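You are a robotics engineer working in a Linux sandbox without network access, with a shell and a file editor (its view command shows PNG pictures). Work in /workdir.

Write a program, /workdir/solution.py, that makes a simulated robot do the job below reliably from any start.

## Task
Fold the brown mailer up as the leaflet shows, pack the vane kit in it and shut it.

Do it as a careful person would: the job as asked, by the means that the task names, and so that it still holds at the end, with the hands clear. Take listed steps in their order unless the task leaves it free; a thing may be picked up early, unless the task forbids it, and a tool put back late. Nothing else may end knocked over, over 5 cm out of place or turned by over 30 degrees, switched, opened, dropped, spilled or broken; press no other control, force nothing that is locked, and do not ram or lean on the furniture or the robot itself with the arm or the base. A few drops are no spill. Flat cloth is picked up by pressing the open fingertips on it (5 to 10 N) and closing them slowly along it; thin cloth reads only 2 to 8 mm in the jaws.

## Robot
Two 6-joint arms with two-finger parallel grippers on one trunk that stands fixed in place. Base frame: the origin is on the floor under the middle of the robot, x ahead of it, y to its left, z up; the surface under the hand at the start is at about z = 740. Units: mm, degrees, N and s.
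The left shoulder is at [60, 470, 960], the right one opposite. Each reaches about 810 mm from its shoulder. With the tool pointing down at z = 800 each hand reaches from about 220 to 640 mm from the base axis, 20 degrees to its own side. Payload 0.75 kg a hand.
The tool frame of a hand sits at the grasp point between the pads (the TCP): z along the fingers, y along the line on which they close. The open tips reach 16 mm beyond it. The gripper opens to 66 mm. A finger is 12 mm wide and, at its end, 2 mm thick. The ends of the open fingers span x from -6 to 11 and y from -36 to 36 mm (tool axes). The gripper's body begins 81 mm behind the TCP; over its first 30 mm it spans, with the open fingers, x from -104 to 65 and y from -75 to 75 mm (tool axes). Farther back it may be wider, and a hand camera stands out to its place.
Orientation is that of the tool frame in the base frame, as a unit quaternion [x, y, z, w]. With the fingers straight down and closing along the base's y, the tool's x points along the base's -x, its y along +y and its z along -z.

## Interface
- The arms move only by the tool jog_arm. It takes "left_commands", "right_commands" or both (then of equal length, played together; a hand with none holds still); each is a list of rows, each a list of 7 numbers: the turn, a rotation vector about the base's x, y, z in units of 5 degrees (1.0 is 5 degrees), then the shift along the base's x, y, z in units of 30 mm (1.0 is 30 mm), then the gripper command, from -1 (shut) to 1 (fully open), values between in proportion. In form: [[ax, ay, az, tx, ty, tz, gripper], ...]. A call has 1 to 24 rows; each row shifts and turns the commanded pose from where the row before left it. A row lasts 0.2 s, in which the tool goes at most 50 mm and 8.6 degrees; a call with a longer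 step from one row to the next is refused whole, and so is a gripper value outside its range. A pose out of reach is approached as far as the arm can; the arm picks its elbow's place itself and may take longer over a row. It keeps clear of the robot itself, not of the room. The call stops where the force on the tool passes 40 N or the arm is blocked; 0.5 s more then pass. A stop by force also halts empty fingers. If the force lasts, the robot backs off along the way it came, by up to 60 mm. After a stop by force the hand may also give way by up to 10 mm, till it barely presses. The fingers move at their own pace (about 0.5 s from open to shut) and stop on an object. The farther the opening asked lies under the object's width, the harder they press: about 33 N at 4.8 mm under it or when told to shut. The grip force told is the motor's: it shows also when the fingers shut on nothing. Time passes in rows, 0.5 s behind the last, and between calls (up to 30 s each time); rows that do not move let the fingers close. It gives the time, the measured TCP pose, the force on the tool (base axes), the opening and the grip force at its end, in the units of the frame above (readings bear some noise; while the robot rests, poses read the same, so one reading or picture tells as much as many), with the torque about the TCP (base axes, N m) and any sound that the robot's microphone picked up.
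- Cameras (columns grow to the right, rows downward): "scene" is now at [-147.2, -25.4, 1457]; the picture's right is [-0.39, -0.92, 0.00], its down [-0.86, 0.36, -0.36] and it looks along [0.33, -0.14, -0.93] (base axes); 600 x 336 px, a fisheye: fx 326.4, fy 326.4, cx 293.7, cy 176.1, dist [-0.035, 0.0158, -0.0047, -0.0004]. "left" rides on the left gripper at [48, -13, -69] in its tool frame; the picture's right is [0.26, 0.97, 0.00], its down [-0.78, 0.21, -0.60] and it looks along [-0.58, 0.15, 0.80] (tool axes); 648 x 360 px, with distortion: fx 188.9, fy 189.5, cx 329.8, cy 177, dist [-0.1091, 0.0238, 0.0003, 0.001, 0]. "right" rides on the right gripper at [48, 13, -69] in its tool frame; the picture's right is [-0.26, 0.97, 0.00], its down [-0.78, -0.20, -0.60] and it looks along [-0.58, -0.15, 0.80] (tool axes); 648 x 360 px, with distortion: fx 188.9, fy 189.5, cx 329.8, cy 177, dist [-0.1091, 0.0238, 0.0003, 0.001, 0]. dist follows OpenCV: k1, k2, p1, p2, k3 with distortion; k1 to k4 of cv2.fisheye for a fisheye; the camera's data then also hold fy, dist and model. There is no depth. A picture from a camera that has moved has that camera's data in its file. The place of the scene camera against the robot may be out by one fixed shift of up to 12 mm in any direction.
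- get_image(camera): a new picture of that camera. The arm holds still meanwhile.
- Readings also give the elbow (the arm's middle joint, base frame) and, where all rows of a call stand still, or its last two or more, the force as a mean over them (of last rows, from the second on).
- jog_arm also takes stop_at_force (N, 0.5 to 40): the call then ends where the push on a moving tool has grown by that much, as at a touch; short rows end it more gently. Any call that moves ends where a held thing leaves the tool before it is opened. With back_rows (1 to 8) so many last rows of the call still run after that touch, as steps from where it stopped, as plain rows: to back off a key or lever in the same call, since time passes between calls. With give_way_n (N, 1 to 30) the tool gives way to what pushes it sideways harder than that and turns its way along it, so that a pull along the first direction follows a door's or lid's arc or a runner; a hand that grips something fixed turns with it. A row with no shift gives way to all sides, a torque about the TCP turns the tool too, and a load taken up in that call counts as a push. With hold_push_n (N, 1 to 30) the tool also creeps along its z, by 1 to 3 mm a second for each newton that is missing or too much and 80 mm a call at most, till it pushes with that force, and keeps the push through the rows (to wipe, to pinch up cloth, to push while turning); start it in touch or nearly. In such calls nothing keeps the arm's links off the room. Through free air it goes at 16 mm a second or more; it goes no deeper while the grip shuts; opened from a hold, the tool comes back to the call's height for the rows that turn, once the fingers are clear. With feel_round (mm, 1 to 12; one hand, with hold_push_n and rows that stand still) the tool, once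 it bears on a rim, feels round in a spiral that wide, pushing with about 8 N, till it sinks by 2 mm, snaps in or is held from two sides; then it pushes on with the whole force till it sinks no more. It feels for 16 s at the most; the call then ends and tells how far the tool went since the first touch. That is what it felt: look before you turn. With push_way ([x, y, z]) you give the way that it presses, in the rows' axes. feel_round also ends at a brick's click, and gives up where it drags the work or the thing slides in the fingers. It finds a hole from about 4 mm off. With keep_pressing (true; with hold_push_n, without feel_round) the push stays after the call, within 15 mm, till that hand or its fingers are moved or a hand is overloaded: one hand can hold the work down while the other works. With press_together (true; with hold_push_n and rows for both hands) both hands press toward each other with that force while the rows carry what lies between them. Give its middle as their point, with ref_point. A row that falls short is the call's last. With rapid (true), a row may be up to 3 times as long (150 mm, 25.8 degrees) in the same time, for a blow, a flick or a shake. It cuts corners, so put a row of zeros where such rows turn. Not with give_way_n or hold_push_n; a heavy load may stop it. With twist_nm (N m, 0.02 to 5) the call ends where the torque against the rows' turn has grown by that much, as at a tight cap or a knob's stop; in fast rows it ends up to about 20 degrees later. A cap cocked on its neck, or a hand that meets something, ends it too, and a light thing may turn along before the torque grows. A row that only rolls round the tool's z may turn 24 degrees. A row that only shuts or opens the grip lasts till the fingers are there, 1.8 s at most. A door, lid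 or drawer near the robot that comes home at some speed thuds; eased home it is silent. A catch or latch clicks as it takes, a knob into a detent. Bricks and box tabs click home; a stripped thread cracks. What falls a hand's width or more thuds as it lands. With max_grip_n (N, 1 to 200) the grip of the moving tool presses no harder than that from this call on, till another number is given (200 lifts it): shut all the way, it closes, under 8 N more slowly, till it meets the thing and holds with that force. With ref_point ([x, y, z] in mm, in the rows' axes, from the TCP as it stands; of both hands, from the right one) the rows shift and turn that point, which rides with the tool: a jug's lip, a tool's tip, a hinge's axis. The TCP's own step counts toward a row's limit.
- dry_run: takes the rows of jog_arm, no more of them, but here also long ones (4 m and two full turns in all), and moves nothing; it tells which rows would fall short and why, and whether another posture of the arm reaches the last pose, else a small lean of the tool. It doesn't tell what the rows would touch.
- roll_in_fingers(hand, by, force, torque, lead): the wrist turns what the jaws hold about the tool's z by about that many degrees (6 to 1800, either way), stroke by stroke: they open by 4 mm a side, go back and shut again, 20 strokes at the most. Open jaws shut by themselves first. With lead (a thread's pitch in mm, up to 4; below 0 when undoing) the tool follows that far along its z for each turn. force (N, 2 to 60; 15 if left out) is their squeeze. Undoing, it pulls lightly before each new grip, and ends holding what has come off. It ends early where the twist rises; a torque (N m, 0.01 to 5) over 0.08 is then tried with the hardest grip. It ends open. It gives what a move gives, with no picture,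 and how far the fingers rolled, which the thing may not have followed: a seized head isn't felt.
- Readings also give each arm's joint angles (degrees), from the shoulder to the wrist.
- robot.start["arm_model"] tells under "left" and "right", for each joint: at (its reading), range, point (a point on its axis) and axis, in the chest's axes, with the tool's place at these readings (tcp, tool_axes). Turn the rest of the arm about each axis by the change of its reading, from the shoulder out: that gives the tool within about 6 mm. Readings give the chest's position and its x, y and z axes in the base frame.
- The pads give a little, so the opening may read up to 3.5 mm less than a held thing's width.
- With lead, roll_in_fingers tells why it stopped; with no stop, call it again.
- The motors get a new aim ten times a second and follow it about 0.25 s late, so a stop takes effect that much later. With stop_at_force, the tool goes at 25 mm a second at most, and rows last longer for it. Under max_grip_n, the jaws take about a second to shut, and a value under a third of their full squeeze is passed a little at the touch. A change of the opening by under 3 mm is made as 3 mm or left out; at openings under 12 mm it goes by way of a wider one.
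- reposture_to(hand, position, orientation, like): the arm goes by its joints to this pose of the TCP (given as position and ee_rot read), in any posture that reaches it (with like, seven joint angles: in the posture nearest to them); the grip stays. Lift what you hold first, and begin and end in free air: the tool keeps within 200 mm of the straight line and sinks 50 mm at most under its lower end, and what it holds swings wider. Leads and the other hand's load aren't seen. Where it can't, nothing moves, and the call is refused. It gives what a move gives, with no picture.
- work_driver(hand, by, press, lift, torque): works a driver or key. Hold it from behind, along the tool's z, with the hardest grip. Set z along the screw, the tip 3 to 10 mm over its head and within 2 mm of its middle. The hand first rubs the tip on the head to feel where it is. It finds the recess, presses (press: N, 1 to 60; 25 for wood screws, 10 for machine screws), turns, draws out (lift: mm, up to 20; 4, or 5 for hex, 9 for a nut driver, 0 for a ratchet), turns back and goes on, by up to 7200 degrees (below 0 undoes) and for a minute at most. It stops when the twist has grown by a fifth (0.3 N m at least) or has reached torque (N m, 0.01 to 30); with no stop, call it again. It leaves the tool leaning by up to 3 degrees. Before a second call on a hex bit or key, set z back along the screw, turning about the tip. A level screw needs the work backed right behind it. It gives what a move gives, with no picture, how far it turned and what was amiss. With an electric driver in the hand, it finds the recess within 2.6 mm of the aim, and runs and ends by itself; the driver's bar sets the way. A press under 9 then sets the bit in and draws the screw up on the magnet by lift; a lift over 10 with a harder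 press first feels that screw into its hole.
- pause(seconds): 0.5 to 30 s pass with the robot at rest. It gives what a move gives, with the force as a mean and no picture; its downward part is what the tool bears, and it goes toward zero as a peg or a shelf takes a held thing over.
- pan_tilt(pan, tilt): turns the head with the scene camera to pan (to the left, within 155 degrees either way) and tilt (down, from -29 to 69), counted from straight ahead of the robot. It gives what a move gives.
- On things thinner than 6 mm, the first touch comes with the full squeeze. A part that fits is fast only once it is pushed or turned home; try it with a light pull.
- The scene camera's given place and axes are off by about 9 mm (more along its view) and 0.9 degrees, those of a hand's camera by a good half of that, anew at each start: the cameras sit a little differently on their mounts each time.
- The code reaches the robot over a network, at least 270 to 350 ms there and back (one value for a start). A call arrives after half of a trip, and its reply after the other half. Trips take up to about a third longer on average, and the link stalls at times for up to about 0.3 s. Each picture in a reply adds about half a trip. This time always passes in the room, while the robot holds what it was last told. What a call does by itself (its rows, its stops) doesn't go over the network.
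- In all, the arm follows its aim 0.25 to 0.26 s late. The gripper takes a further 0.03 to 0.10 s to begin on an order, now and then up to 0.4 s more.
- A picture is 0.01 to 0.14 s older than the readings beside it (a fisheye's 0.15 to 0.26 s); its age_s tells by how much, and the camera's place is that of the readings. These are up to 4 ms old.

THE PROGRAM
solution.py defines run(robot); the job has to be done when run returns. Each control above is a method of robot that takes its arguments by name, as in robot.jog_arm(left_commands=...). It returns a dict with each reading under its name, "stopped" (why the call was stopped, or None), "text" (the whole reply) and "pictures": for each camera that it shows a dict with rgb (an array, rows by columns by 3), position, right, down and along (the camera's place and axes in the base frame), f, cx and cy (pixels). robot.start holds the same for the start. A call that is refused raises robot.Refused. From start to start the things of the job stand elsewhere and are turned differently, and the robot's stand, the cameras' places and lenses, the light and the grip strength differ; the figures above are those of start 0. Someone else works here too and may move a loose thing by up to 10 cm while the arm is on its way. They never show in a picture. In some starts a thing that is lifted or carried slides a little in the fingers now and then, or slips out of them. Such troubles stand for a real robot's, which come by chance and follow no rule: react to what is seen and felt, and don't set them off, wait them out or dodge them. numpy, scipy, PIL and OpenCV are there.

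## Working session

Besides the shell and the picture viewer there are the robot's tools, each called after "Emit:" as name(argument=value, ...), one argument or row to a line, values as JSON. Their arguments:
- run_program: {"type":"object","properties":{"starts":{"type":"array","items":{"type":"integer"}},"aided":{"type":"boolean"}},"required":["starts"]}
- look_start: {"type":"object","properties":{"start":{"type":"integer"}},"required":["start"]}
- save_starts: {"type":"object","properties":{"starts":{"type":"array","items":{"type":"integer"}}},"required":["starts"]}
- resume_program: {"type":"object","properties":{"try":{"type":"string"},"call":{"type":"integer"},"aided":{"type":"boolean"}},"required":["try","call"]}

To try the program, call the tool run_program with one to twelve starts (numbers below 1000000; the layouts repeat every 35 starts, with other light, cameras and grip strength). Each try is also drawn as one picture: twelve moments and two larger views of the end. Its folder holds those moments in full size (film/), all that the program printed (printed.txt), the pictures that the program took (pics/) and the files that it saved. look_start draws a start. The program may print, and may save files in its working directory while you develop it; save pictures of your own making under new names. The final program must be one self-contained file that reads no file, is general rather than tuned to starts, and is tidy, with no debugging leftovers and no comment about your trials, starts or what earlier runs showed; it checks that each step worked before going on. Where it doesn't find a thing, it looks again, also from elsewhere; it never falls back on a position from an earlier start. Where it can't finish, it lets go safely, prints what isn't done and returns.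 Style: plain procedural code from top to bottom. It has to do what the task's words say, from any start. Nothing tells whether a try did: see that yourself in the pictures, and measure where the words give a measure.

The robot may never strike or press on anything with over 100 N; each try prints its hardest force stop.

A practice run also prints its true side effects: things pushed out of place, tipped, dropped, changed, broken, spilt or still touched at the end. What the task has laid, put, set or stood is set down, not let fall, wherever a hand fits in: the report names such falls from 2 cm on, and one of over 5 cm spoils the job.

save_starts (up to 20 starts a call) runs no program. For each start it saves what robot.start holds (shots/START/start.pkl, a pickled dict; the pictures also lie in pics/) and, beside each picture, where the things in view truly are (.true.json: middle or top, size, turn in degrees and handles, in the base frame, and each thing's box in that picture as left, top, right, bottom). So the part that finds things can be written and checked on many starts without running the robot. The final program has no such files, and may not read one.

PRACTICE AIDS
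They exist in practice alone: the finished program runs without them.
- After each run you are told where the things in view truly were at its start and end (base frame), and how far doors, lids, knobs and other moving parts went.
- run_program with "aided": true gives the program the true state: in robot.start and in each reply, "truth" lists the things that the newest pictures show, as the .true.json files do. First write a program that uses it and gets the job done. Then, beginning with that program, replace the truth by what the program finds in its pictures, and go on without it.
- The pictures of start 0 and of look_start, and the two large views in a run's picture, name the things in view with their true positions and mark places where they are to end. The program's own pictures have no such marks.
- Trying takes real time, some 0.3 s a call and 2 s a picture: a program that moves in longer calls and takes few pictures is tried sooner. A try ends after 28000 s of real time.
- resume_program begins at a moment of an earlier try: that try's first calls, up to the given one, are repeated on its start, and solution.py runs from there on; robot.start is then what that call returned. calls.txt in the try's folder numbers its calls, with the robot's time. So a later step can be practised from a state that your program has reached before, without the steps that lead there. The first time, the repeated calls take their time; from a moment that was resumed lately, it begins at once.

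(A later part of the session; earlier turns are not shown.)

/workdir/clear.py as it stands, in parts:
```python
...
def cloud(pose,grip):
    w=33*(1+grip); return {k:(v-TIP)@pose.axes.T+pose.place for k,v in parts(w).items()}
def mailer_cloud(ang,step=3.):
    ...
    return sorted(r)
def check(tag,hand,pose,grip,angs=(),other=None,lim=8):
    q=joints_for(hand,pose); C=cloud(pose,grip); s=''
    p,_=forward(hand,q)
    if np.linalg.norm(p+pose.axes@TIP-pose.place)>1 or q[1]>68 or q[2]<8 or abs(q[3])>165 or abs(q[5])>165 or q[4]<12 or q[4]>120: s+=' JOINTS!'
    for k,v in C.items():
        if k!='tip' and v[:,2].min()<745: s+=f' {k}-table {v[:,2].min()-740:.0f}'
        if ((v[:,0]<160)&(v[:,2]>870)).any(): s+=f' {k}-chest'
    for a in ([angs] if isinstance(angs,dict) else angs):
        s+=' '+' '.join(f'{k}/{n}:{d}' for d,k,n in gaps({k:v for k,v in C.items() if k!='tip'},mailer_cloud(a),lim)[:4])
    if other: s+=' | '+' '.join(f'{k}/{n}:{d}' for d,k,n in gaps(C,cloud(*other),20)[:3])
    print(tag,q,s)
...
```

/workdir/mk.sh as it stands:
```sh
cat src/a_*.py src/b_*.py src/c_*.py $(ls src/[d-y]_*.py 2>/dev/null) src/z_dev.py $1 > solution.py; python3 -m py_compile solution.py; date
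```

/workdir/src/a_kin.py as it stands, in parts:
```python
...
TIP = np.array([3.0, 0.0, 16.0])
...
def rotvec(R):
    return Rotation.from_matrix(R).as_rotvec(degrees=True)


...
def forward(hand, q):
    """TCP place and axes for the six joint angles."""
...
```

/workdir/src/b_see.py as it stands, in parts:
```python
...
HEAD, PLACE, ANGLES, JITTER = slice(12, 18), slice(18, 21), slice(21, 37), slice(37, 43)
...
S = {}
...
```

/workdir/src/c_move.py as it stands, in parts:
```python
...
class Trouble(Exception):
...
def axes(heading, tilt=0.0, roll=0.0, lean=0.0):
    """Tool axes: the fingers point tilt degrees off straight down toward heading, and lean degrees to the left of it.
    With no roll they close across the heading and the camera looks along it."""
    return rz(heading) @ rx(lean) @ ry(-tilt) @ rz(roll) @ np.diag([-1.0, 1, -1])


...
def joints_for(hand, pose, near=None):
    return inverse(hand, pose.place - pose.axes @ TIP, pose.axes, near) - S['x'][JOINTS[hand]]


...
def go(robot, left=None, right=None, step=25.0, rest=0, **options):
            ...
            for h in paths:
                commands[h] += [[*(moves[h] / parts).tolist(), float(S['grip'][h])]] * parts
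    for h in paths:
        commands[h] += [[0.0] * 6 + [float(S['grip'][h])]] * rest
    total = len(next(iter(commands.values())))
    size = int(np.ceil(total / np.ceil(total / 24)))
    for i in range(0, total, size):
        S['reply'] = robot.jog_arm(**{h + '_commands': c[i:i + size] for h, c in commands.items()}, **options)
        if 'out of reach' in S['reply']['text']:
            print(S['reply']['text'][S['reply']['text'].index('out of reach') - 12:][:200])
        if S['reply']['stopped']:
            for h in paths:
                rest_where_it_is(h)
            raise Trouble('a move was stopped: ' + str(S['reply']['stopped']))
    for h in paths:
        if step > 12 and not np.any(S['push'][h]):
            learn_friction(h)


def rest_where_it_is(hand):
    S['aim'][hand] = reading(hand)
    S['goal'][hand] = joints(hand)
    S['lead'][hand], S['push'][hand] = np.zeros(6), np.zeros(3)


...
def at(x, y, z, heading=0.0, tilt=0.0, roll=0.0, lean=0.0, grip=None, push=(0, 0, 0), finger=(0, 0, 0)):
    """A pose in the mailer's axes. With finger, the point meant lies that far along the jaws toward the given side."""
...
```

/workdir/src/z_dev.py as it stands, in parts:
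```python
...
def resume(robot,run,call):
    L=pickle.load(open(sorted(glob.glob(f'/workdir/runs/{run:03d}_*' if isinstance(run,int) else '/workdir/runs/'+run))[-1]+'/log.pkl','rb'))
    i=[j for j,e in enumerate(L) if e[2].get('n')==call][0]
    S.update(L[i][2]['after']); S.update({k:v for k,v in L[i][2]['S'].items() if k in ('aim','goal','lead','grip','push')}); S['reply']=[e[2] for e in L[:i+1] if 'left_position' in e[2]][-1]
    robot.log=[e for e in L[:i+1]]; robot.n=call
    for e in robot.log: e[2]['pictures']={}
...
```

Emit:
resume_program(
  try="015_start9",
  call=59,
  aided=true,
)

```text
start 9: the program ran to its end; ended at 169 s after 29 calls; force stops 0; side effects: vk box is still touched; picture: runs/016_start9/film.png
truly, at the start (base frame, mm): brown mailer middle [349.0, 27.0, 741.0], turned -67.0 degrees; vane kit middle [481.0, -197.0, 753.0], turned -141.0 degrees; brown mailer inside top [352.0, 29.0, 743.0], turned -67.0 degrees; brown mailer right front ear middle [319.0, -102.0, 741.0], turned to -0.0 degrees (shut 90.0, open 0.0); brown mailer left outer wall middle [304.0, 133.0, 741.0], turned to -0.0 degrees (shut 90.0, open 0.0); brown mailer left wall top middle [292.0, 160.0, 741.0], turned to 0.0 degrees (shut 90.0, open 0.0); brown mailer left back ear middle [378.0, 156.0, 741.0], turned to 0.0 degrees (shut 90.0, open 0.0); brown mailer left inner wall middle [281.0, 187.0, 741.0], turned to 0.0 degrees (shut 90.0, open 0.0); brown mailer right wall top middle [405.0, -106.0, 741.0], turned to 0.0 degrees (shut 90.0, open 0.0); brown mailer right inner wall middle [416.0, -133.0, 741.0], turned to 0.0 degrees (shut 90.0, open 0.0); brown mailer right outer wall middle [393.0, -79.0, 741.0], turned to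 -0.0 degrees (shut 90.0, open 0.0); brown mailer left front ear middle [235.0, 96.0, 741.0], turned to -0.0 degrees (shut 90.0, open 0.0); brown mailer back wall middle [422.0, 58.0, 741.0], turned to -0.0 degrees (shut 90.0, open 0.0); brown mailer front wall middle [276.0, -4.0, 741.0], turned to 0.0 degrees (shut 90.0, open 0.0); brown mailer left lid wing middle [456.0, 177.0, 741.0], turned to 0.0 degrees (shut 90.0, open 0.0); brown mailer right back ear middle [462.0, -42.0, 741.0], turned to 0.0 degrees (shut 90.0, open 0.0)
truly, at the end (base frame, mm): brown mailer middle [323.0, -8.0, 741.0], turned -86.0 degrees; vane kit middle [479.0, -334.0, 753.0], turned -155.0 degrees; brown mailer inside top [327.0, -8.0, 743.0], turned -86.0 degrees; brown mailer back wall middle [402.0, -3.0, 741.0], turned to 0.0 degrees (shut 90.0, open 0.0); brown mailer front wall middle [244.0, -13.0, 742.0], turned to 0.1 degrees (shut 90.0, open 0.0); brown mailer left outer wall middle [315.0, 107.0, 742.0], turned to 0.3 degrees (shut 90.0, open 0.0); brown mailer right outer wall middle [330.0, -123.0, 741.0], turned to 0.0 degrees (shut 90.0, open 0.0); brown mailer left back ear middle [393.0, 105.0, 742.0], turned to 0.3 degrees (shut 90.0, open 0.0); brown mailer left front ear middle [238.0, 94.0, 742.0], turned to 0.2 degrees (shut 90.0, open 0.0); brown mailer right wall top middle [332.0, -153.0, 742.0], turned to -0.1 degrees (shut 90.0, open 0.0); brown mailer right back ear middle [407.0, -110.0, 742.0], turned to 0.0 degrees (shut 90.0, open 0.0); brown mailer left wall top middle [313.0, 137.0, 742.0], turned to -0.1 degrees (shut 90.0, open 0.0); brown mailer right inner wall middle [334.0, -182.0, 742.0], turned to 0.0 degrees (shut 90.0, open 0.0); brown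 mailer right front ear middle [252.0, -121.0, 742.0], turned to 0.0 degrees (shut 90.0, open 0.0); brown mailer lid middle [479.0, 2.0, 742.0], turned to 0.0 degrees (shut 90.0, open 0.0); brown mailer left inner wall middle [311.0, 166.0, 742.0], turned to 0.1 degrees (shut 90.0, open 0.0)
truly, parts that move: brown mailer right front ear turns from 90 (shut) to 0 (open) degrees: -0 at the start, -0 to -0 on the way, 0 at the end; brown mailer left outer wall turns from 90 (shut) to 0 (open) degrees: -0 at the start, -0 to 0.4 on the way, 0.3 at the end; brown mailer left wall top turns from 90 (shut) to 0 (open) degrees: 0 at the start, -0.1 to 0 on the way, -0.1 at the end; brown mailer left back ear turns from 90 (shut) to 0 (open) degrees: 0 at the start, 0 to 0.3 on the way, 0.3 at the end; brown mailer left inner wall turns from 90 (shut) to 0 (open) degrees: 0 at the start, 0 to 0.1 on the way, 0.1 at the end; brown mailer right wall top turns from 90 (shut) to 0 (open) degrees: 0 at the start, -0.1 to 0 on the way, -0.1 at the end; brown mailer right inner wall turns from 90 (shut) to 0 (open) degrees: 0 at the start, 0 to 0.2 on the way, 0 at the end; brown mailer right outer wall turns from 90 (shut) to 0 (open) degrees: -0 at the start, -0 to 0.1 on the way, 0 at the end
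[62] hold  M320,-6,-86,0 tip[-3.1  1.5  5.9] lag[ 1.9 -3.5  1.7] F[-5.6, 7.0, 22.1]

right hand out of reach, approached as far as the arm can: row 1 (row 1: the arm would meet the robot's body; short by 16.0 mm and 1.0 degrees)
right joints allow a turn about the tool's z of: [0.0, 
[67] ready  M320,-6,-86,0 tip[ 27.9 -81.2  66.6] lag[-0.1 -2.7 50.2] F[-2.0, -0.2, 1.4]
[68] pushed  M320,-7,-86,0 tip[ 29.  -53.1  60. ] lag[ 1.  19.5 53.6] F[-0.6, -2.3, 1.2]
[69] lifted front=0 M320,-7,-86,0 tip[ 26.8 -40.   91.2] lag[-1.2 17.  47.3] F[-0.4, 1.2, -3.4]
[70] let go front=0 M320,-7,-86,0

right hand out of reach, approached as far as the arm can: row 5 (row 5: the arm would meet the robot's body; short by 3.0 mm and 0.0 degrees)
right joints allow a turn about the tool's z of: [0.0, -
[71] 90 front=0 M320,-7,-86,0 tip[ 27.3 -86.9  75. ] lag[ -0.7 -65.9  27.2] F[0.7, -2.2, 1.7]
[72] 111 front=0 M320,-7,-86,0 tip[ 26.8 -74.7  73.1] lag[ -1.2 -68.1  27.4] F[-2.8, -3.9, 2.2]

right hand out of reach, approached as far as the arm can: row 2 (row 2: the arm would meet the robot's body; short by 6.0 mm and 0.0 degrees)
right joints allow a turn about the tool's z of: [0.0, -
[73] back front=0 M320,-7,-86,0 tip[ 29.1 -91.4  67.9] lag[  1.1 -53.6  24.5] F[2.1, 3.2, -2.8]
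[74] 15s front=0 M320,-8,-86,0
0.45147679324894513 81.6620219168152
[83] ready  M321,-8,-86,0 tip[89.5 37.9 48.9] lag[ -6.5 -38.1  32.5] F[-2.7, -2.4, 1.4]
[84] pushed  M322,-8,-86,0 tip[89.  -9.1 21.3] lag[ -7.  -79.   14.9] F[2.9, 1.4, -1.6]
[85] lifted back=0 right back ear=0 lid=0 M322,-8,-86,0 tip[ 95.9 -28.5  56.9] lag[ -0.1 -73.4   6.9] F[3.4, 2.6, -2.9]
[86] let go back=0 right back ear=0 lid=0 M323,-8,-86,0
```

```bash
cd /workdir && cat > e9.py <<'E'
import re
def scan(robot,hand,x0,y,z,R,tag):
    p0,R0=S['aim'][hand]
    def row(a,b): return [*(rotvec(b[1]@a[1].T)/5).tolist(),*((b[0]-a[0])/30).tolist(),1.0]
    P=[(p0,R0),(np.array([x0,y,900.]),R)]+[(np.array([x,y,z+740.])-R@TIP,R) for x in x0-8*np.arange(22)]
    r=robot.dry_run(**{hand+'_commands':[row(a,b) for a,b in zip(P,P[1:])]})
    t=r['text']; m=re.search(r'rows? (\d+)',t)
    return t,(x0-8*(int(m.group(1))-2) if m else None)
def main(robot):
    resume(robot,15,59); out=[]
    for (h,t,r,l) in [(90,0,0,0),(90,20,0,0),(90,35,0,0),(90,50,0,0),(90,35,0,-6),(90,35,90,0),(90,35,-90,0),(90,35,180,0),(0,0,0,0),(60,30,0,0),(60,30,90,0),(60,30,-90,0),(120,35,0,0)]:
        for z in (3,45):
            t_,x=scan(robot,'right',340,-28,z,axes(h,t,r,l),'')
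            if not out: print(t_[:700])
            why=re.search(r'\(row \d+: ([^;]*)',t_)
            out.append(((h,t,r,l),z,x,why and why.group(1)[:25]))
    for o in out: print(o)
E
sh mk.sh e9.py
```

```text
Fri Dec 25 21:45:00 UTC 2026
```

Emit:
resume_program(
  try="015_start9",
  call=59,
)

```text
start 9: the program ran to its end; ended at 109 s after 26 calls; force stops 0; side effects: none; picture: runs/017_start9/film.png
truly, at the start (base frame, mm): brown mailer middle [349.0, 27.0, 741.0], turned -67.0 degrees; vane kit middle [481.0, -197.0, 753.0], turned -141.0 degrees; brown mailer inside top [352.0, 29.0, 743.0], turned -67.0 degrees; brown mailer right front ear middle [319.0, -102.0, 741.0], turned to -0.0 degrees (shut 90.0, open 0.0); brown mailer left outer wall middle [304.0, 133.0, 741.0], turned to -0.0 degrees (shut 90.0, open 0.0); brown mailer left wall top middle [292.0, 160.0, 741.0], turned to 0.0 degrees (shut 90.0, open 0.0); brown mailer left back ear middle [378.0, 156.0, 741.0], turned to 0.0 degrees (shut 90.0, open 0.0); brown mailer left inner wall middle [281.0, 187.0, 741.0], turned to 0.0 degrees (shut 90.0, open 0.0); brown mailer right wall top middle [405.0, -106.0, 741.0], turned to 0.0 degrees (shut 90.0, open 0.0); brown mailer right inner wall middle [416.0, -133.0, 741.0], turned to 0.0 degrees (shut 90.0, open 0.0); brown mailer right outer wall middle [393.0, -79.0, 741.0], turned to -0.0 degrees (shut 90.0, open 0.0); brown mailer left front ear middle [235.0, 96.0, 741.0], turned to -0.0 degrees (shut 90.0, open 0.0); brown mailer back wall middle [422.0, 58.0, 741.0], turned to -0.0 degrees (shut 90.0, open 0.0); brown mailer front wall middle [276.0, -4.0, 741.0], turned to 0.0 degrees (shut 90.0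, open 0.0); brown mailer left lid wing middle [456.0, 177.0, 741.0], turned to 0.0 degrees (shut 90.0, open 0.0); brown mailer right back ear middle [462.0, -42.0, 741.0], turned to 0.0 degrees (shut 90.0, open 0.0)
truly, at the end (base frame, mm): brown mailer middle [316.0, -1.0, 742.0], turned -87.0 degrees; vane kit middle [479.0, -334.0, 753.0], turned -155.0 degrees; brown mailer inside top [320.0, -1.0, 743.0], turned -87.0 degrees; brown mailer right inner wall middle [327.0, -175.0, 742.0], turned to 0.1 degrees (shut 90.0, open 0.0); brown mailer left inner wall middle [306.0, 172.0, 742.0], turned to 0.1 degrees (shut 90.0, open 0.0); brown mailer right wall top middle [325.0, -146.0, 742.0], turned to -0.1 degrees (shut 90.0, open 0.0); brown mailer left wall top middle [308.0, 143.0, 742.0], turned to -0.1 degrees (shut 90.0, open 0.0); brown mailer right outer wall middle [323.0, -116.0, 742.0], turned to 0.0 degrees (shut 90.0, open 0.0); brown mailer left outer wall middle [309.0, 113.0, 742.0], turned to 0.0 degrees (shut 90.0, open 0.0); brown mailer left back ear middle [387.0, 111.0, 742.0], turned to 0.1 degrees (shut 90.0, open 0.0); brown mailer right back ear middle [400.0, -104.0, 742.0], turned to 0.0 degrees (shut 90.0, open 0.0); brown mailer right front ear middle [245.0, -114.0, 742.0], turned to 0.0 degrees (shut 90.0, open 0.0); brown mailer left front ear middle [232.0, 101.0, 742.0], turned to 0.0 degrees (shut 90.0, open 0.0); brown mailer left lid wing middle [468.0, 104.0, 742.0], turned to 0.0 degrees (shut 90.0, open 0.0); brown mailer right lid wing middle [479.0, -88.0, 742.0], turned to 0.0 degrees (shut 90.0, open 0.0); brown mailer back wall middle [395.0, 3.0, 741.0], turned to -0.0 degrees (shut 90.0, open 0.0)
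truly, parts that move: brown mailer right front ear turns from 90 (shut) to 0 (open) degrees: -0 at the start, -0 to -0 on the way, 0 at the end; brown mailer left outer wall turns from 90 (shut) to 0 (open) degrees: -0 at the start, -0 to -0 on the way, 0 at the end; brown mailer left wall top turns from 90 (shut) to 0 (open) degrees: 0 at the start, -0.1 to 0 on the way, -0.1 at the end; brown mailer left back ear turns from 90 (shut) to 0 (open) degrees: 0 at the start, 0 to 0.1 on the way, 0.1 at the end; brown mailer left inner wall turns from 90 (shut) to 0 (open) degrees: 0 at the start, 0 to 0.1 on the way, 0.1 at the end; brown mailer right wall top turns from 90 (shut) to 0 (open) degrees: 0 at the start, -0.1 to 0 on the way, -0.1 at the end; brown mailer right inner wall turns from 90 (shut) to 0 (open) degrees: 0 at the start, 0 to 0.1 on the way, 0.1 at the end; brown mailer right outer wall turns from 90 (shut) to 0 (open) degrees: -0 at the start, -0 to -0 on the way, 0 at the end
right hand would fall short: row 16, 17, 18, 19, 20, 21, 22, 23 (row 16: the arm would meet the robot's body; short by 8.0 mm and 0.0 degrees; no clear posture reaches the last pose from here)
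((90, 0, 0, 0), 3, 228, 'the arm would meet the ro')
((90, 0, 0, 0), 45, 220, 'the arm would meet the ro')
((90, 20, 0, 0), 3, 244, 'the arm would meet the ro')
((90, 20, 0, 0), 45, 228, 'the arm would meet the ro')
((90, 35, 0, 0), 3, 244, 'the arm would meet the ro')
((90, 35, 0, 0), 45, 228, 'the arm would meet the ro')
((90, 50, 0, 0), 3, 244, 'the arm would meet the ro')
((90, 50, 0, 0), 45, 228, 'the arm would meet the ro')
((90, 35, 0, -6), 3, 252, 'the arm would meet the ro')
((90, 35, 0, -6), 45, 236, 'the arm would meet the ro')
((90, 35, 90, 0), 3, 340, 'joint 6 at its end (1 is ')
((90, 35, 90, 0), 45, 204, 'the arm would meet the ro')
((90, 35, -90, 0), 3, 228, 'the arm would meet the ro')
((90, 35, -90, 0), 45, 196, 'the arm would meet the ro')
((90, 35, 180, 0), 3, 244, 'the arm would meet the ro')
((90, 35, 180, 0), 45, 228, 'the arm would meet the ro')
((0, 0, 0, 0), 3, 220, 'the arm would meet the ro')
((0, 0, 0, 0), 45, 180, 'the arm would meet the ro')
((60, 30, 0, 0), 3, 268, 'the arm would meet the ro')
((60, 30, 0, 0), 45, 244, 'the arm would meet the ro')
((60, 30, 90, 0), 3, 252, 'the arm would meet the ro')
((60, 30, 90, 0), 45, 244, 'the arm would meet the ro')
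((60, 30, -90, 0), 3, 244, 'the arm would meet the ro')
((60, 30, -90, 0), 45, 236, 'the arm would meet the ro')
((120, 35, 0, 0), 3, 212, 'the arm would meet the ro')
((120, 35, 0, 0), 45, 212, 'the arm would meet the ro')
```

```bash
cd /workdir && python3 - <<'E'
s=open('clear.py').read()
s=s.replace("if ((v[:,0]<160)&(v[:,2]>870)).any(): s+=f' {k}-chest'","if chest(v)<8: s+=f' {k}-chest{chest(v):.0f}'")
s=s.replace("def check(","""def chest(v): return (v[:,0]-np.clip(175-(v[:,2]-810)*0.3,150,175)).min()
def okq(hand,pose):
    q=joints_for(hand,pose); p,_=forward(hand,q)
    return not(np.linalg.norm(p+pose.axes@TIP-pose.place)>1 or q[1]>64 or q[2]<20 or abs(q[3])>160 or abs(q[5])>160 or q[4]<12 or q[4]>120)
def search(hand,cands,grip,angs,others=(),top=6,skip=()):
    T=cKDTree(np.concatenate([v for a in angs for n,v in mailer_cloud(a).items() if n not in skip and v[:,2].max()>748]+[v for o in others for v in cloud(*o).values()]))
    r=[]
    for c in cands:
        pose=at(*c)
        if not okq(hand,pose): continue
        C=cloud(pose,grip); v=np.concatenate([x[::3] for k,x in C.items() if k!='tip'])
        r.append((round(min(T.query(np.r_[v,C['tip'][::3]],distance_upper_bound=30)[0].min(),chest(v)-5,v[:,2].min()-735,30)),c))
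    r.sort(key=lambda t:-t[0])
    for d,c in r[:top]: print(d,c,joints_for(hand,at(*c)))
def check(""")
open('clear.py','w').write(s)
E
cat > d1.py <<'E'
from clear import *
import itertools as I
print('hold for back')
search('left',I.product((-40,-60),(-35,-20),(4,),(-15,0,15),(30,40,50),(90,-90,0),(0,)),-1,[{'back':a} for a in (90,100,113)],top=8)
S['x'][PLACE]=[365,0,-90]
print('hold for front')
L=[(at(28,y,z,180,35,0,-6,finger=(0,-w/2,0)),w/33-1) for y,z,w in((-110,3,66),(-90,40,66),(-39,41,30))]
search('left',I.product((-10,-30,-50),(-10,5,20),(4,),(-15,0,15,30),(20,30,40),(90,-90,0),(0,)),-1,[{'back':88,'front':a} for a in (70,90,100,113)],L,top=8)
for p,g in L: check('lift','right',p,g,{'back':88})
print('hold for ears/sides')
search('left',I.product((0,-20,-40),(-15,0),(4,),(0,15,30),(15,25,32),(90,-90,0),(0,)),-1,[{'back':88,'front':88,'left front ear':a,'left back ear':a,'left outer':a,'left top':a,'left inner':a} for a in (0,90)],top=8)
E
python3 d1.py
```

```text
hold for back
5 (-40, -35, 4, 15, 50, 90, 0) [ -56.   37.  124. -151.   32.   78.]
5 (-60, -35, 4, 15, 50, 90, 0) [ -53.   36.  127. -150.   35.   79.]
1 (-40, -35, 4, -15, 30, 90, 0) [-52.  37. 105. -52.  30.   7.]
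1 (-40, -35, 4, -15, 30, 0, 0) [-52.  36. 105. -52.  30.  97.]
1 (-40, -35, 4, -15, 40, 90, 0) [-48.  38. 109. -77.  33.  33.]
1 (-40, -35, 4, -15, 40, -90, 0) [ -49.   38.  110.  -78.   33. -145.]
1 (-40, -35, 4, -15, 40, 0, 0) [-49.  38. 109. -77.  33. 123.]
1 (-40, -35, 4, -15, 50, 90, 0) [-45.  41. 111. -93.  42.  52.]
hold for front
2 (-10, 5, 4, 0, 20, 90, 0) [-51.  46.  81. -20.  39. -37.]
2 (-30, 5, 4, 0, 20, 90, 0) [-49.  43.  86. -22.  37. -34.]
2 (-30, 5, 4, 0, 40, -90, 0) [ -44.   42.  100.  -75.   28. -159.]
2 (-30, 20, 4, 0, 40, 0, 0) [-43.  43.  96. -70.  30. 107.]
2 (-50, 5, 4, 0, 20, 90, 0) [-48.  41.  90. -23.  35. -30.]
2 (-50, 5, 4, 0, 30, 90, 0) [-45.  40.  97. -47.  29.  -6.]
2 (-50, 5, 4, 0, 40, 90, 0) [-42.  41. 102. -76.  29.  25.]
2 (-50, 5, 4, 0, 40, -90, 0) [ -42.   40.  104.  -78.   29. -154.]
lift [  57.   34.  112.   88.   14. -119.]  
lift [ 54.  30. 110.  64.  17. -96.]  
lift [ 51.  32. 105.  58.  20. -93.]  
hold for ears/sides
7 (0, -15, 4, 0, 15, -90, 0) [-55.  46.  79. -12.  43. 133.]
7 (0, -15, 4, 0, 25, -90, 0) [-53.  43.  88. -29.  32. 150.]
7 (0, -15, 4, 15, 15, -90, 0) [-57.  45.  81.  -7.  40. 113.]
7 (-20, -15, 4, 0, 15, -90, 0) [-54.  44.  84. -13.  41. 135.]
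6 (-20, -15, 4, 0, 25, -90, 0) [-51.  41.  92. -32.  30. 154.]
6 (-20, -15, 4, 15, 15, -90, 0) [-56.  43.  86.  -8.  37. 115.]
4 (0, 0, 4, 30, 25, -90, 0) [-57.  43.  90.  -3.  23.  96.]
4 (-20, 0, 4, 30, 25, -90, 0) [-55.  40.  94.  -6.  20.  99.]
```

```bash
cd /workdir && python3 - <<'E'
s=open('src/c_move.py').read()
s=s.replace("""        if 'out of reach' in S['reply']['text']:
            print(S['reply']['text'][S['reply']['text'].index('out of reach') - 12:][:200])
        if S['reply']['stopped']:
            for h in paths:
                rest_where_it_is(h)
            raise Trouble('a move was stopped: ' + str(S['reply']['stopped']))
""","""        fault = S['reply']['stopped'] or next((line for line in S['reply']['text'].splitlines() if 'out of reach' in line), None)
        if fault:
            for h in paths:
                rest_where_it_is(h)
            raise Trouble(str(fault))
""")
open('src/c_move.py','w').write(s)
E
cat > d1.py <<'E'
from clear import *
import itertools as I
print('hold for back')
search('left',I.product((-55,-70),(-38,-30),(4,),(0,10,20),(38,44,48),(90,-90,0,45,-45),(0,-10,10)),-1,[{'back':a} for a in (90,100,113)],top=6)
st=dict(heading=180,tilt=40,lean=6)
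L=[(at(96,52.5+56*np.cos(a),3+56*np.sin(a),finger=(0,33,0),**st),1) for a in np.radians([0,25,50])]
print('hold for lift')
search('left',I.product((70,55),(-25,-10,10),(4,),(0,15),(30,40),(90,-90,0),(0,)),-1,[{'back':50}],L,top=4)
for (p,g),a in zip(L,(0,25,50)): check('lift','right',p,g,{'back':a})
st=dict(heading=180,tilt=45)
for x,y,z,a in ((145,160,25,28),(100,160,25,28),(100,125,75,55),(100,62,95,88),(84,56,42,88),(84,38,42,112)):
    check('hook','right',at(x,y,z,finger=(0,33,0),**st),1,{'back':a})
E
python3 d1.py
```

```text
hold for back
14 (-70, -38, 4, 0, 48, 90, 10) [ -50.   35.  127. -137.   34.   87.]
14 (-70, -30, 4, 10, 48, 90, 10) [ -54.   34.  129. -156.   33.   94.]
13 (-70, -30, 4, 10, 44, 90, 10) [ -55.   33.  128. -156.   26.   93.]
12 (-55, -30, 4, 10, 48, 90, 10) [ -55.   35.  126. -157.   31.   94.]
12 (-70, -38, 4, 10, 48, 90, 10) [ -55.   34.  130. -158.   34.   95.]
11 (-55, -38, 4, 10, 48, 90, 10) [ -57.   35.  127. -159.   32.   95.]
hold for lift
24 (55, -25, 4, 0, 30, 0, 0) [-61.  45.  86. -34.  26.  57.]
24 (55, -10, 4, 0, 30, 0, 0) [-59.  46.  84. -33.  28.  57.]
24 (55, -10, 4, 15, 30, 0, 0) [-62.  45.  87. -19.  20.  29.]
24 (55, 10, 4, 0, 30, 0, 0) [-57.  48.  80. -33.  30.  58.]
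lift [  34.   41.  101.   67.   39. -109.]  
lift [  34.   37.  103.   65.   39. -106.]  
lift [  35.   32.  106.   65.   39. -104.]  finger/right wing:3
hook [  24.   39.  102.   71.   43. -123.]  
hook [  30.   42.   96.   71.   41. -117.]  finger/right wing:0
hook [  32.   31.  105.   70.   40. -113.]  finger/right wing:0
hook [  37.   22.  117.   76.   35. -116.]  finger/right wing:7
hook [  40.   31.  116.   89.   33. -129.]  finger/right wing:2 finger/right back ear:4 rail/right wing:8
hook [  42.   29.  119.   94.   32. -133.]  finger/right back ear:8
```

```bash
cd /workdir && ls && cat mk.sh && wc -l src/* && cat src/a_kin.py src/c_move.py
```

```text
__pycache__
cam.py
clear.py
d1.py
dev.py
e1.py
e2.py
e3.py
e4.py
e5.py
e6.py
e6b.py
e7.py
e8.py
e9.py
ecommon.py
em.py
fit0.py
fit1.py
kin.py
lg.py
mk.sh
mont.py
pics
runs
shots
solution.py
src
start0
stiff.py
t1.py
t_blank.py
t_kit.py
tips.py
tips2.py
top.py
v
cat src/a_*.py src/b_*.py src/c_*.py $(ls src/[d-y]_*.py 2>/dev/null) src/z_dev.py $1 > solution.py; python3 -m py_compile solution.py; date
  153 src/a_kin.py
  303 src/b_see.py
  145 src/c_move.py
  139 src/d_prep.py
   44 src/e_fold.py
   40 src/z_dev.py
  824 total
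from collections import namedtuple

import numpy as np
import cv2
from scipy.ndimage import map_coordinates
from scipy.optimize import least_squares
from scipy.spatial.transform import Rotation

# ---------------------------------------------------------------- geometry

TABLE = 740.0
HANDS = ('left', 'right')
SIDE = {'left': 1.0, 'right': -1.0}
OTHER = {'left': 'right', 'right': 'left'}
UPPER_ARM, ELBOW_OFFSET, FOREARM, WRIST_TO_TCP = 300.0, 59.55, 300.0, 199.8
FLANGE = np.array([[0, 0, 1.0], [0, 1, 0], [-1, 0, 0]])
TIP = np.array([3.0, 0.0, 16.0])


def rx(a):
    c, s = np.cos(np.radians(a)), np.sin(np.radians(a))
    return np.array([[1, 0, 0], [0, c, -s], [0, s, c]])


def ry(a):
    c, s = np.cos(np.radians(a)), np.sin(np.radians(a))
    return np.array([[c, 0, s], [0, 1, 0], [-s, 0, c]])


def rz(a):
    c, s = np.cos(np.radians(a)), np.sin(np.radians(a))
    return np.array([[c, -s, 0], [s, c, 0], [0, 0, 1]])


def rotvec(R):
    return Rotation.from_matrix(R).as_rotvec(degrees=True)


def rotmat(v):
    return cv2.Rodrigues(np.radians(np.asarray(v, float)))[0]


def unit(v):
    v = np.asarray(v, float)
    return v / np.linalg.norm(v)


def wrap(a, span=360.0):
    return (a + span / 2) % span - span / 2


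def shoulder(hand):
    return np.array([60.0, 470.0 * SIDE[hand], 960.0])


def forward(hand, q):
    """TCP place and axes for the six joint angles."""
    R = rz(q[0]) @ ry(q[1])
    p = shoulder(hand) + R @ [ELBOW_OFFSET, 0, UPPER_ARM]
    R = R @ ry(q[2] - 90)
    p = p + R @ [FOREARM, 0, 0]
    R = R @ rx(q[3]) @ ry(q[4])
    return p + R @ [WRIST_TO_TCP, 0, 0], R @ rx(q[5]) @ FLANGE


def inverse(hand, p, R, near=None):
    """Joint angles for a TCP pose, elbow up, with the wrist bent forward or else as near as may be to given angles."""
    w = p - WRIST_TO_TCP * R[:, 2] - shoulder(hand)
    flat, far = np.hypot(w[0], w[1]), np.linalg.norm(w)
    upper = np.hypot(UPPER_ARM, ELBOW_OFFSET)
    skew = np.arctan2(ELBOW_OFFSET, UPPER_ARM)
    at_shoulder = np.arccos(np.clip((upper**2 + far**2 - FOREARM**2) / (2 * upper * far), -1, 1))
    at_elbow = np.arccos(np.clip((upper**2 + FOREARM**2 - far**2) / (2 * upper * FOREARM), -1, 1))
    arm = np.degrees([np.arctan2(w[1], w[0]), np.pi / 2 - np.arctan2(w[2], flat) - at_shoulder - skew,
                      np.pi - at_elbow + skew])
    M = (rz(arm[0]) @ ry(arm[1] + arm[2] - 90)).T @ R @ FLANGE.T
    wrist = np.degrees([np.arctan2(M[1, 0], -M[2, 0]), np.arccos(np.clip(M[0, 0], -1, 1)),
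                        np.arctan2(M[0, 1], M[0, 2])])
    if near is not None:
        turns = [wrap(w - near[3:]) for w in (wrist, wrist * [1, -1, 1] + [180, 0, 180])]
        wrist = near[3:] + min(turns, key=np.linalg.norm)
    return np.r_[arm, wrist]


# ---------------------------------------------------------------- the mailer
# Its own axes: x to the right along the front wall, y toward the lid, z up, origin under the base's middle.

CARD = 2.7


def mailer_panels():
    """name -> (parent, point on the crease, axis of the crease, outline of the flat panel)"""
    def mirrored(half):
        return half + [(-x, y) for x, y in half[::-1]]

    panels = {
        'base': (None, (0, 0), (1, 0), mirrored([(88.3, -52.5), (88.3, 52.5)])),
        'front': ('base', (0, -52.5), (-1, 0),
                  mirrored([(4, -95.5), (9, -100), (11, -105.4), (84.9, -105.4), (84.9, -52.5)])),
        'back': ('base', (0, 52.5), (1, 0), mirrored([(84.9, 52.5), (84.9, 105.4)])),
        'lid': ('back', (0, 105.4), (1, 0), mirrored([(77.1, 105.4), (77.1, 207)])),
        'tuck': ('lid', (0, 207), (1, 0), mirrored([(72, 207), (72, 233), (70.2, 241.3), (64.3, 249.3), (54.3, 253.5)])),
    }
    ear = [(84.9, 55.5), (129.5, 55.5), (132.4, 58.3), (132.4, 88), (107, 102.3), (84.9, 103.3)]
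    right = {
        'outer': ('base', 88.3, [(88.3, -54), (141.3, -54), (141.3, 54), (88.3, 54)]),
        'top': ('outer', 141.3, [(141.3, -50), (148.2, -49.8), (148.2, 49.8), (141.3, 50)]),
        'inner': ('top', 148.2, [(148.2, -49.8), (198.6, -46.6), (198.6, -36.5), (200.3, -35.5), (200.3, -20), (198.6, -19),
                                 (198.6, 19), (200.3, 20), (200.3, 35.5), (198.6, 36.5), (198.6, 46.6), (148.2, 49.8)]),
        'front ear': ('front', 84.9, [(x, -y) for x, y in ear[::-1]]),
        'back ear': ('back', 84.9, ear),
        'wing': ('lid', 77.1, [(77.1, 107.5), (83, 108.8), (95.3, 116.5), (106.6, 128.4), (120.2, 150.3), (120.2, 185.2),
                               (77.1, 200.5)]),
    }
    for side, s in (('left', -1), ('right', 1)):
        for name, (parent, x, outline) in right.items():
            parent = f'{side} {parent}' if parent in right else parent
            panels[f'{side} {name}'] = (parent, (s * x, 0), (0, -s), [(s * u, v) for u, v in outline[::s]])
    return panels


PANELS = mailer_panels()
CREASES = list(PANELS)[1:]


def panel_frames(angles):
    """name -> (R, t) that take a point of the flat blank to its folded place."""
    frames = {'base': (np.eye(3), np.zeros(3))}
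    for name, angle in zip(CREASES, angles):
        parent, point, axis, _ = PANELS[name]
        pivot = np.array([*point, CARD / 2])
        turn = rotmat(np.array([*axis, 0.0]) * angle)
        R, t = frames[parent]
        frames[name] = (R @ turn, R @ (pivot - turn @ pivot) + t)
    return frames


def outline_samples(step=4.0):
    """Points along every panel's rim: panel number, flat place, outward direction, and whether it is clear of corners."""
    rows = []
    for k, (_, _, _, outline) in enumerate(PANELS.values()):
        corners = np.array(outline, float)
        for a, b in zip(corners, np.roll(corners, -1, 0)):
            length = np.linalg.norm(b - a)
            n = int(np.ceil(length / step))
            for i in range(n):
                rows.append([k, *(a + (b - a) * i / n), (b[1] - a[1]) / length, (a[0] - b[0]) / length, i > 0])
    rows = np.array(rows)
    return rows[:, 0].astype(int), rows[:, 1:3], rows[:, 3:5], rows[:, 5] > 0


RIM_PANEL, RIM_PLACE, RIM_OUT, RIM_PLAIN = outline_samples()

# ---------------------------------------------------------------- moving
# A pose tells where the middle between the fingertips truly is, in the base frame, with the tool's axes, the grip
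# and the force to push with. Each joint is sent ahead of its goal by its friction, in the way that it turns.

STIFFNESS = np.array([2.3, 3.0, 4.5, 1.0, 1.8, 0.7])
UP = np.array([0.0, 0.0, 1.0])
OPENING = 66.0

Pose = namedtuple('Pose', 'place axes grip push', defaults=(None, np.zeros(3)))


class Trouble(Exception):
    pass


def axes(heading, tilt=0.0, roll=0.0, lean=0.0):
    """Tool axes: the fingers point tilt degrees off straight down toward heading, and lean degrees to the left of it.
    With no roll they close across the heading and the camera looks along it."""
    return rz(heading) @ rx(lean) @ ry(-tilt) @ rz(roll) @ np.diag([-1.0, 1, -1])


def pose_of(hand, q):
    p, R = forward(hand, q + S['x'][JOINTS[hand]])
    return Pose(p + R @ TIP, R)


def tip_pose(hand):
    return pose_of(hand, joints(hand))


def goal_pose(hand):
    return pose_of(hand, S['goal'][hand])._replace(grip=S['grip'][hand], push=S['push'][hand])


def joints_for(hand, pose, near=None):
    return inverse(hand, pose.place - pose.axes @ TIP, pose.axes, near) - S['x'][JOINTS[hand]]


def between(a, b, t):
    return Pose(a.place + (b.place - a.place) * t, rotmat(rotvec(b.axes @ a.axes.T) * t) @ a.axes)


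def shifted(pose, by):
    return pose._replace(place=pose.place + by)


def bend_for(hand, q, force):
    """How far each joint has to be sent past its place for the fingertips to push with this force."""
    if not np.any(force):
        return np.zeros(6)
    levers = np.array([pose_of(hand, q + 0.01 * e).place - pose_of(hand, q).place for e in np.eye(6)])
    return levers / np.radians(0.01) / 1000 @ force / STIFFNESS


def go(robot, left=None, right=None, step=25.0, rest=0, **options):
    """Takes one hand or both through their poses, in step with each other, by at most step mm a row."""
    paths = {h: [goal_pose(h)] + list(p) for h, p in zip(HANDS, (left, right)) if p}
    length = max(len(p) for p in paths.values())
    commands = {h: [] for h in paths}
    for i in range(1, length):
        legs = {h: (p[min(i, len(p)) - 1], p[min(i, len(p) - 1)]) for h, p in paths.items()}
        count = max(max(np.linalg.norm(b.place - a.place) / step, np.linalg.norm(b.push - a.push) / 5,
                        np.linalg.norm(rotvec(b.axes @ a.axes.T)) / min(7.5, 0.7 * step)) for a, b in legs.values())
        count = max(1, int(np.ceil(count - 0.05)))
        shares = np.arange(1, count + 1) / count
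        if i == length - 1 and step > 12:
            shares = np.r_[shares[:-1], 1 - 0.3 / count, 1]
        grips = dict(S['grip'])
        for t in shares:
            moves = {}
            for h, (a, b) in legs.items():
                q = joints_for(h, between(a, b, t), S['goal'][h])
                S['lead'][h] = np.clip(S['lead'][h] + (q - S['goal'][h]) / 0.12, -1, 1)
                S['goal'][h], S['push'][h] = q, a.push + (b.push - a.push) * t
                if b.grip is not None:
                    S['grip'][h] = grips[h] + (b.grip - grips[h]) * t
                aim = forward(h, q + S['friction'][h] * S['lead'][h] - S['sag'][h] + bend_for(h, q, S['push'][h]))
                moves[h] = np.r_[rotvec(aim[1] @ S['aim'][h][1].T) / 5, (aim[0] - S['aim'][h][0]) / 30]
                S['aim'][h] = aim
            parts = max(int(max(np.linalg.norm(m[:3]) / 1.7, np.linalg.norm(m[3:]) / 1.65)) + 1 for m in moves.values())
            for h in paths:
                commands[h] += [[*(moves[h] / parts).tolist(), float(S['grip'][h])]] * parts
    for h in paths:
        commands[h] += [[0.0] * 6 + [float(S['grip'][h])]] * rest
    total = len(next(iter(commands.values())))
    size = int(np.ceil(total / np.ceil(total / 24)))
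    for i in range(0, total, size):
        S['reply'] = robot.jog_arm(**{h + '_commands': c[i:i + size] for h, c in commands.items()}, **options)
        fault = S['reply']['stopped'] or next((line for line in S['reply']['text'].splitlines() if 'out of reach' in line), None)
        if fault:
            for h in paths:
                rest_where_it_is(h)
            raise Trouble(str(fault))
    for h in paths:
        if step > 12 and not np.any(S['push'][h]):
            learn_friction(h)


def rest_where_it_is(hand):
    S['aim'][hand] = reading(hand)
    S['goal'][hand] = joints(hand)
    S['lead'][hand], S['push'][hand] = np.zeros(6), np.zeros(3)


def learn_friction(hand):
    """After a move through free air, what each joint falls short by tells its friction and sag."""
    miss = joints(hand) - S['goal'][hand]
    lead = S['lead'][hand]
    miss = np.where((np.abs(lead) > 0.9) & (np.abs(miss) < 2), miss, 0)
    S['friction'][hand] = np.clip(S['friction'][hand] - 0.25 * miss * lead, 0.05, 2.5)
    S['sag'][hand] = S['sag'][hand] + 0.15 * miss


def move(robot, hand, poses, **options):
    go(robot, **{hand: poses}, **options)


def settle(robot, hand, within=1.5, tries=2):
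    """Works off what a hand in free air is away from its goal by."""
    goal = goal_pose(hand)
    for _ in range(tries):
        if np.linalg.norm(tip_pose(hand).place - goal.place) < within:
            return
        S['goal'][hand] = joints(hand)
        move(robot, hand, [goal])


def swing(hand, pose):
    """A way to a pose along which the joints turn evenly, so that none of them meets its end."""
    start, end = S['goal'][hand], joints_for(hand, pose)
    first = goal_pose(hand)
    count = int(max(np.abs(end - start).max() / 7.0, np.linalg.norm(pose.place - first.place) / 35)) + 1
    way = [pose_of(hand, start + (end - start) * t)._replace(place=first.place + (pose.place - first.place) * t)
           for t in np.arange(1, count) / count]
    return [p._replace(grip=pose.grip) for p in way] + [pose]


def at(x, y, z, heading=0.0, tilt=0.0, roll=0.0, lean=0.0, grip=None, push=(0, 0, 0), finger=(0, 0, 0)):
    """A pose in the mailer's axes. With finger, the point meant lies that far along the jaws toward the given side."""
    origin, turn = mailer_pose()
    R = axes(heading, tilt, roll, lean)
    offset = R[:, 1] * np.sign(R[:, 1] @ finger) * np.linalg.norm(finger)
    return Pose(origin + turn @ ([x, y, z] - offset), turn @ R, grip, turn @ push)
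```

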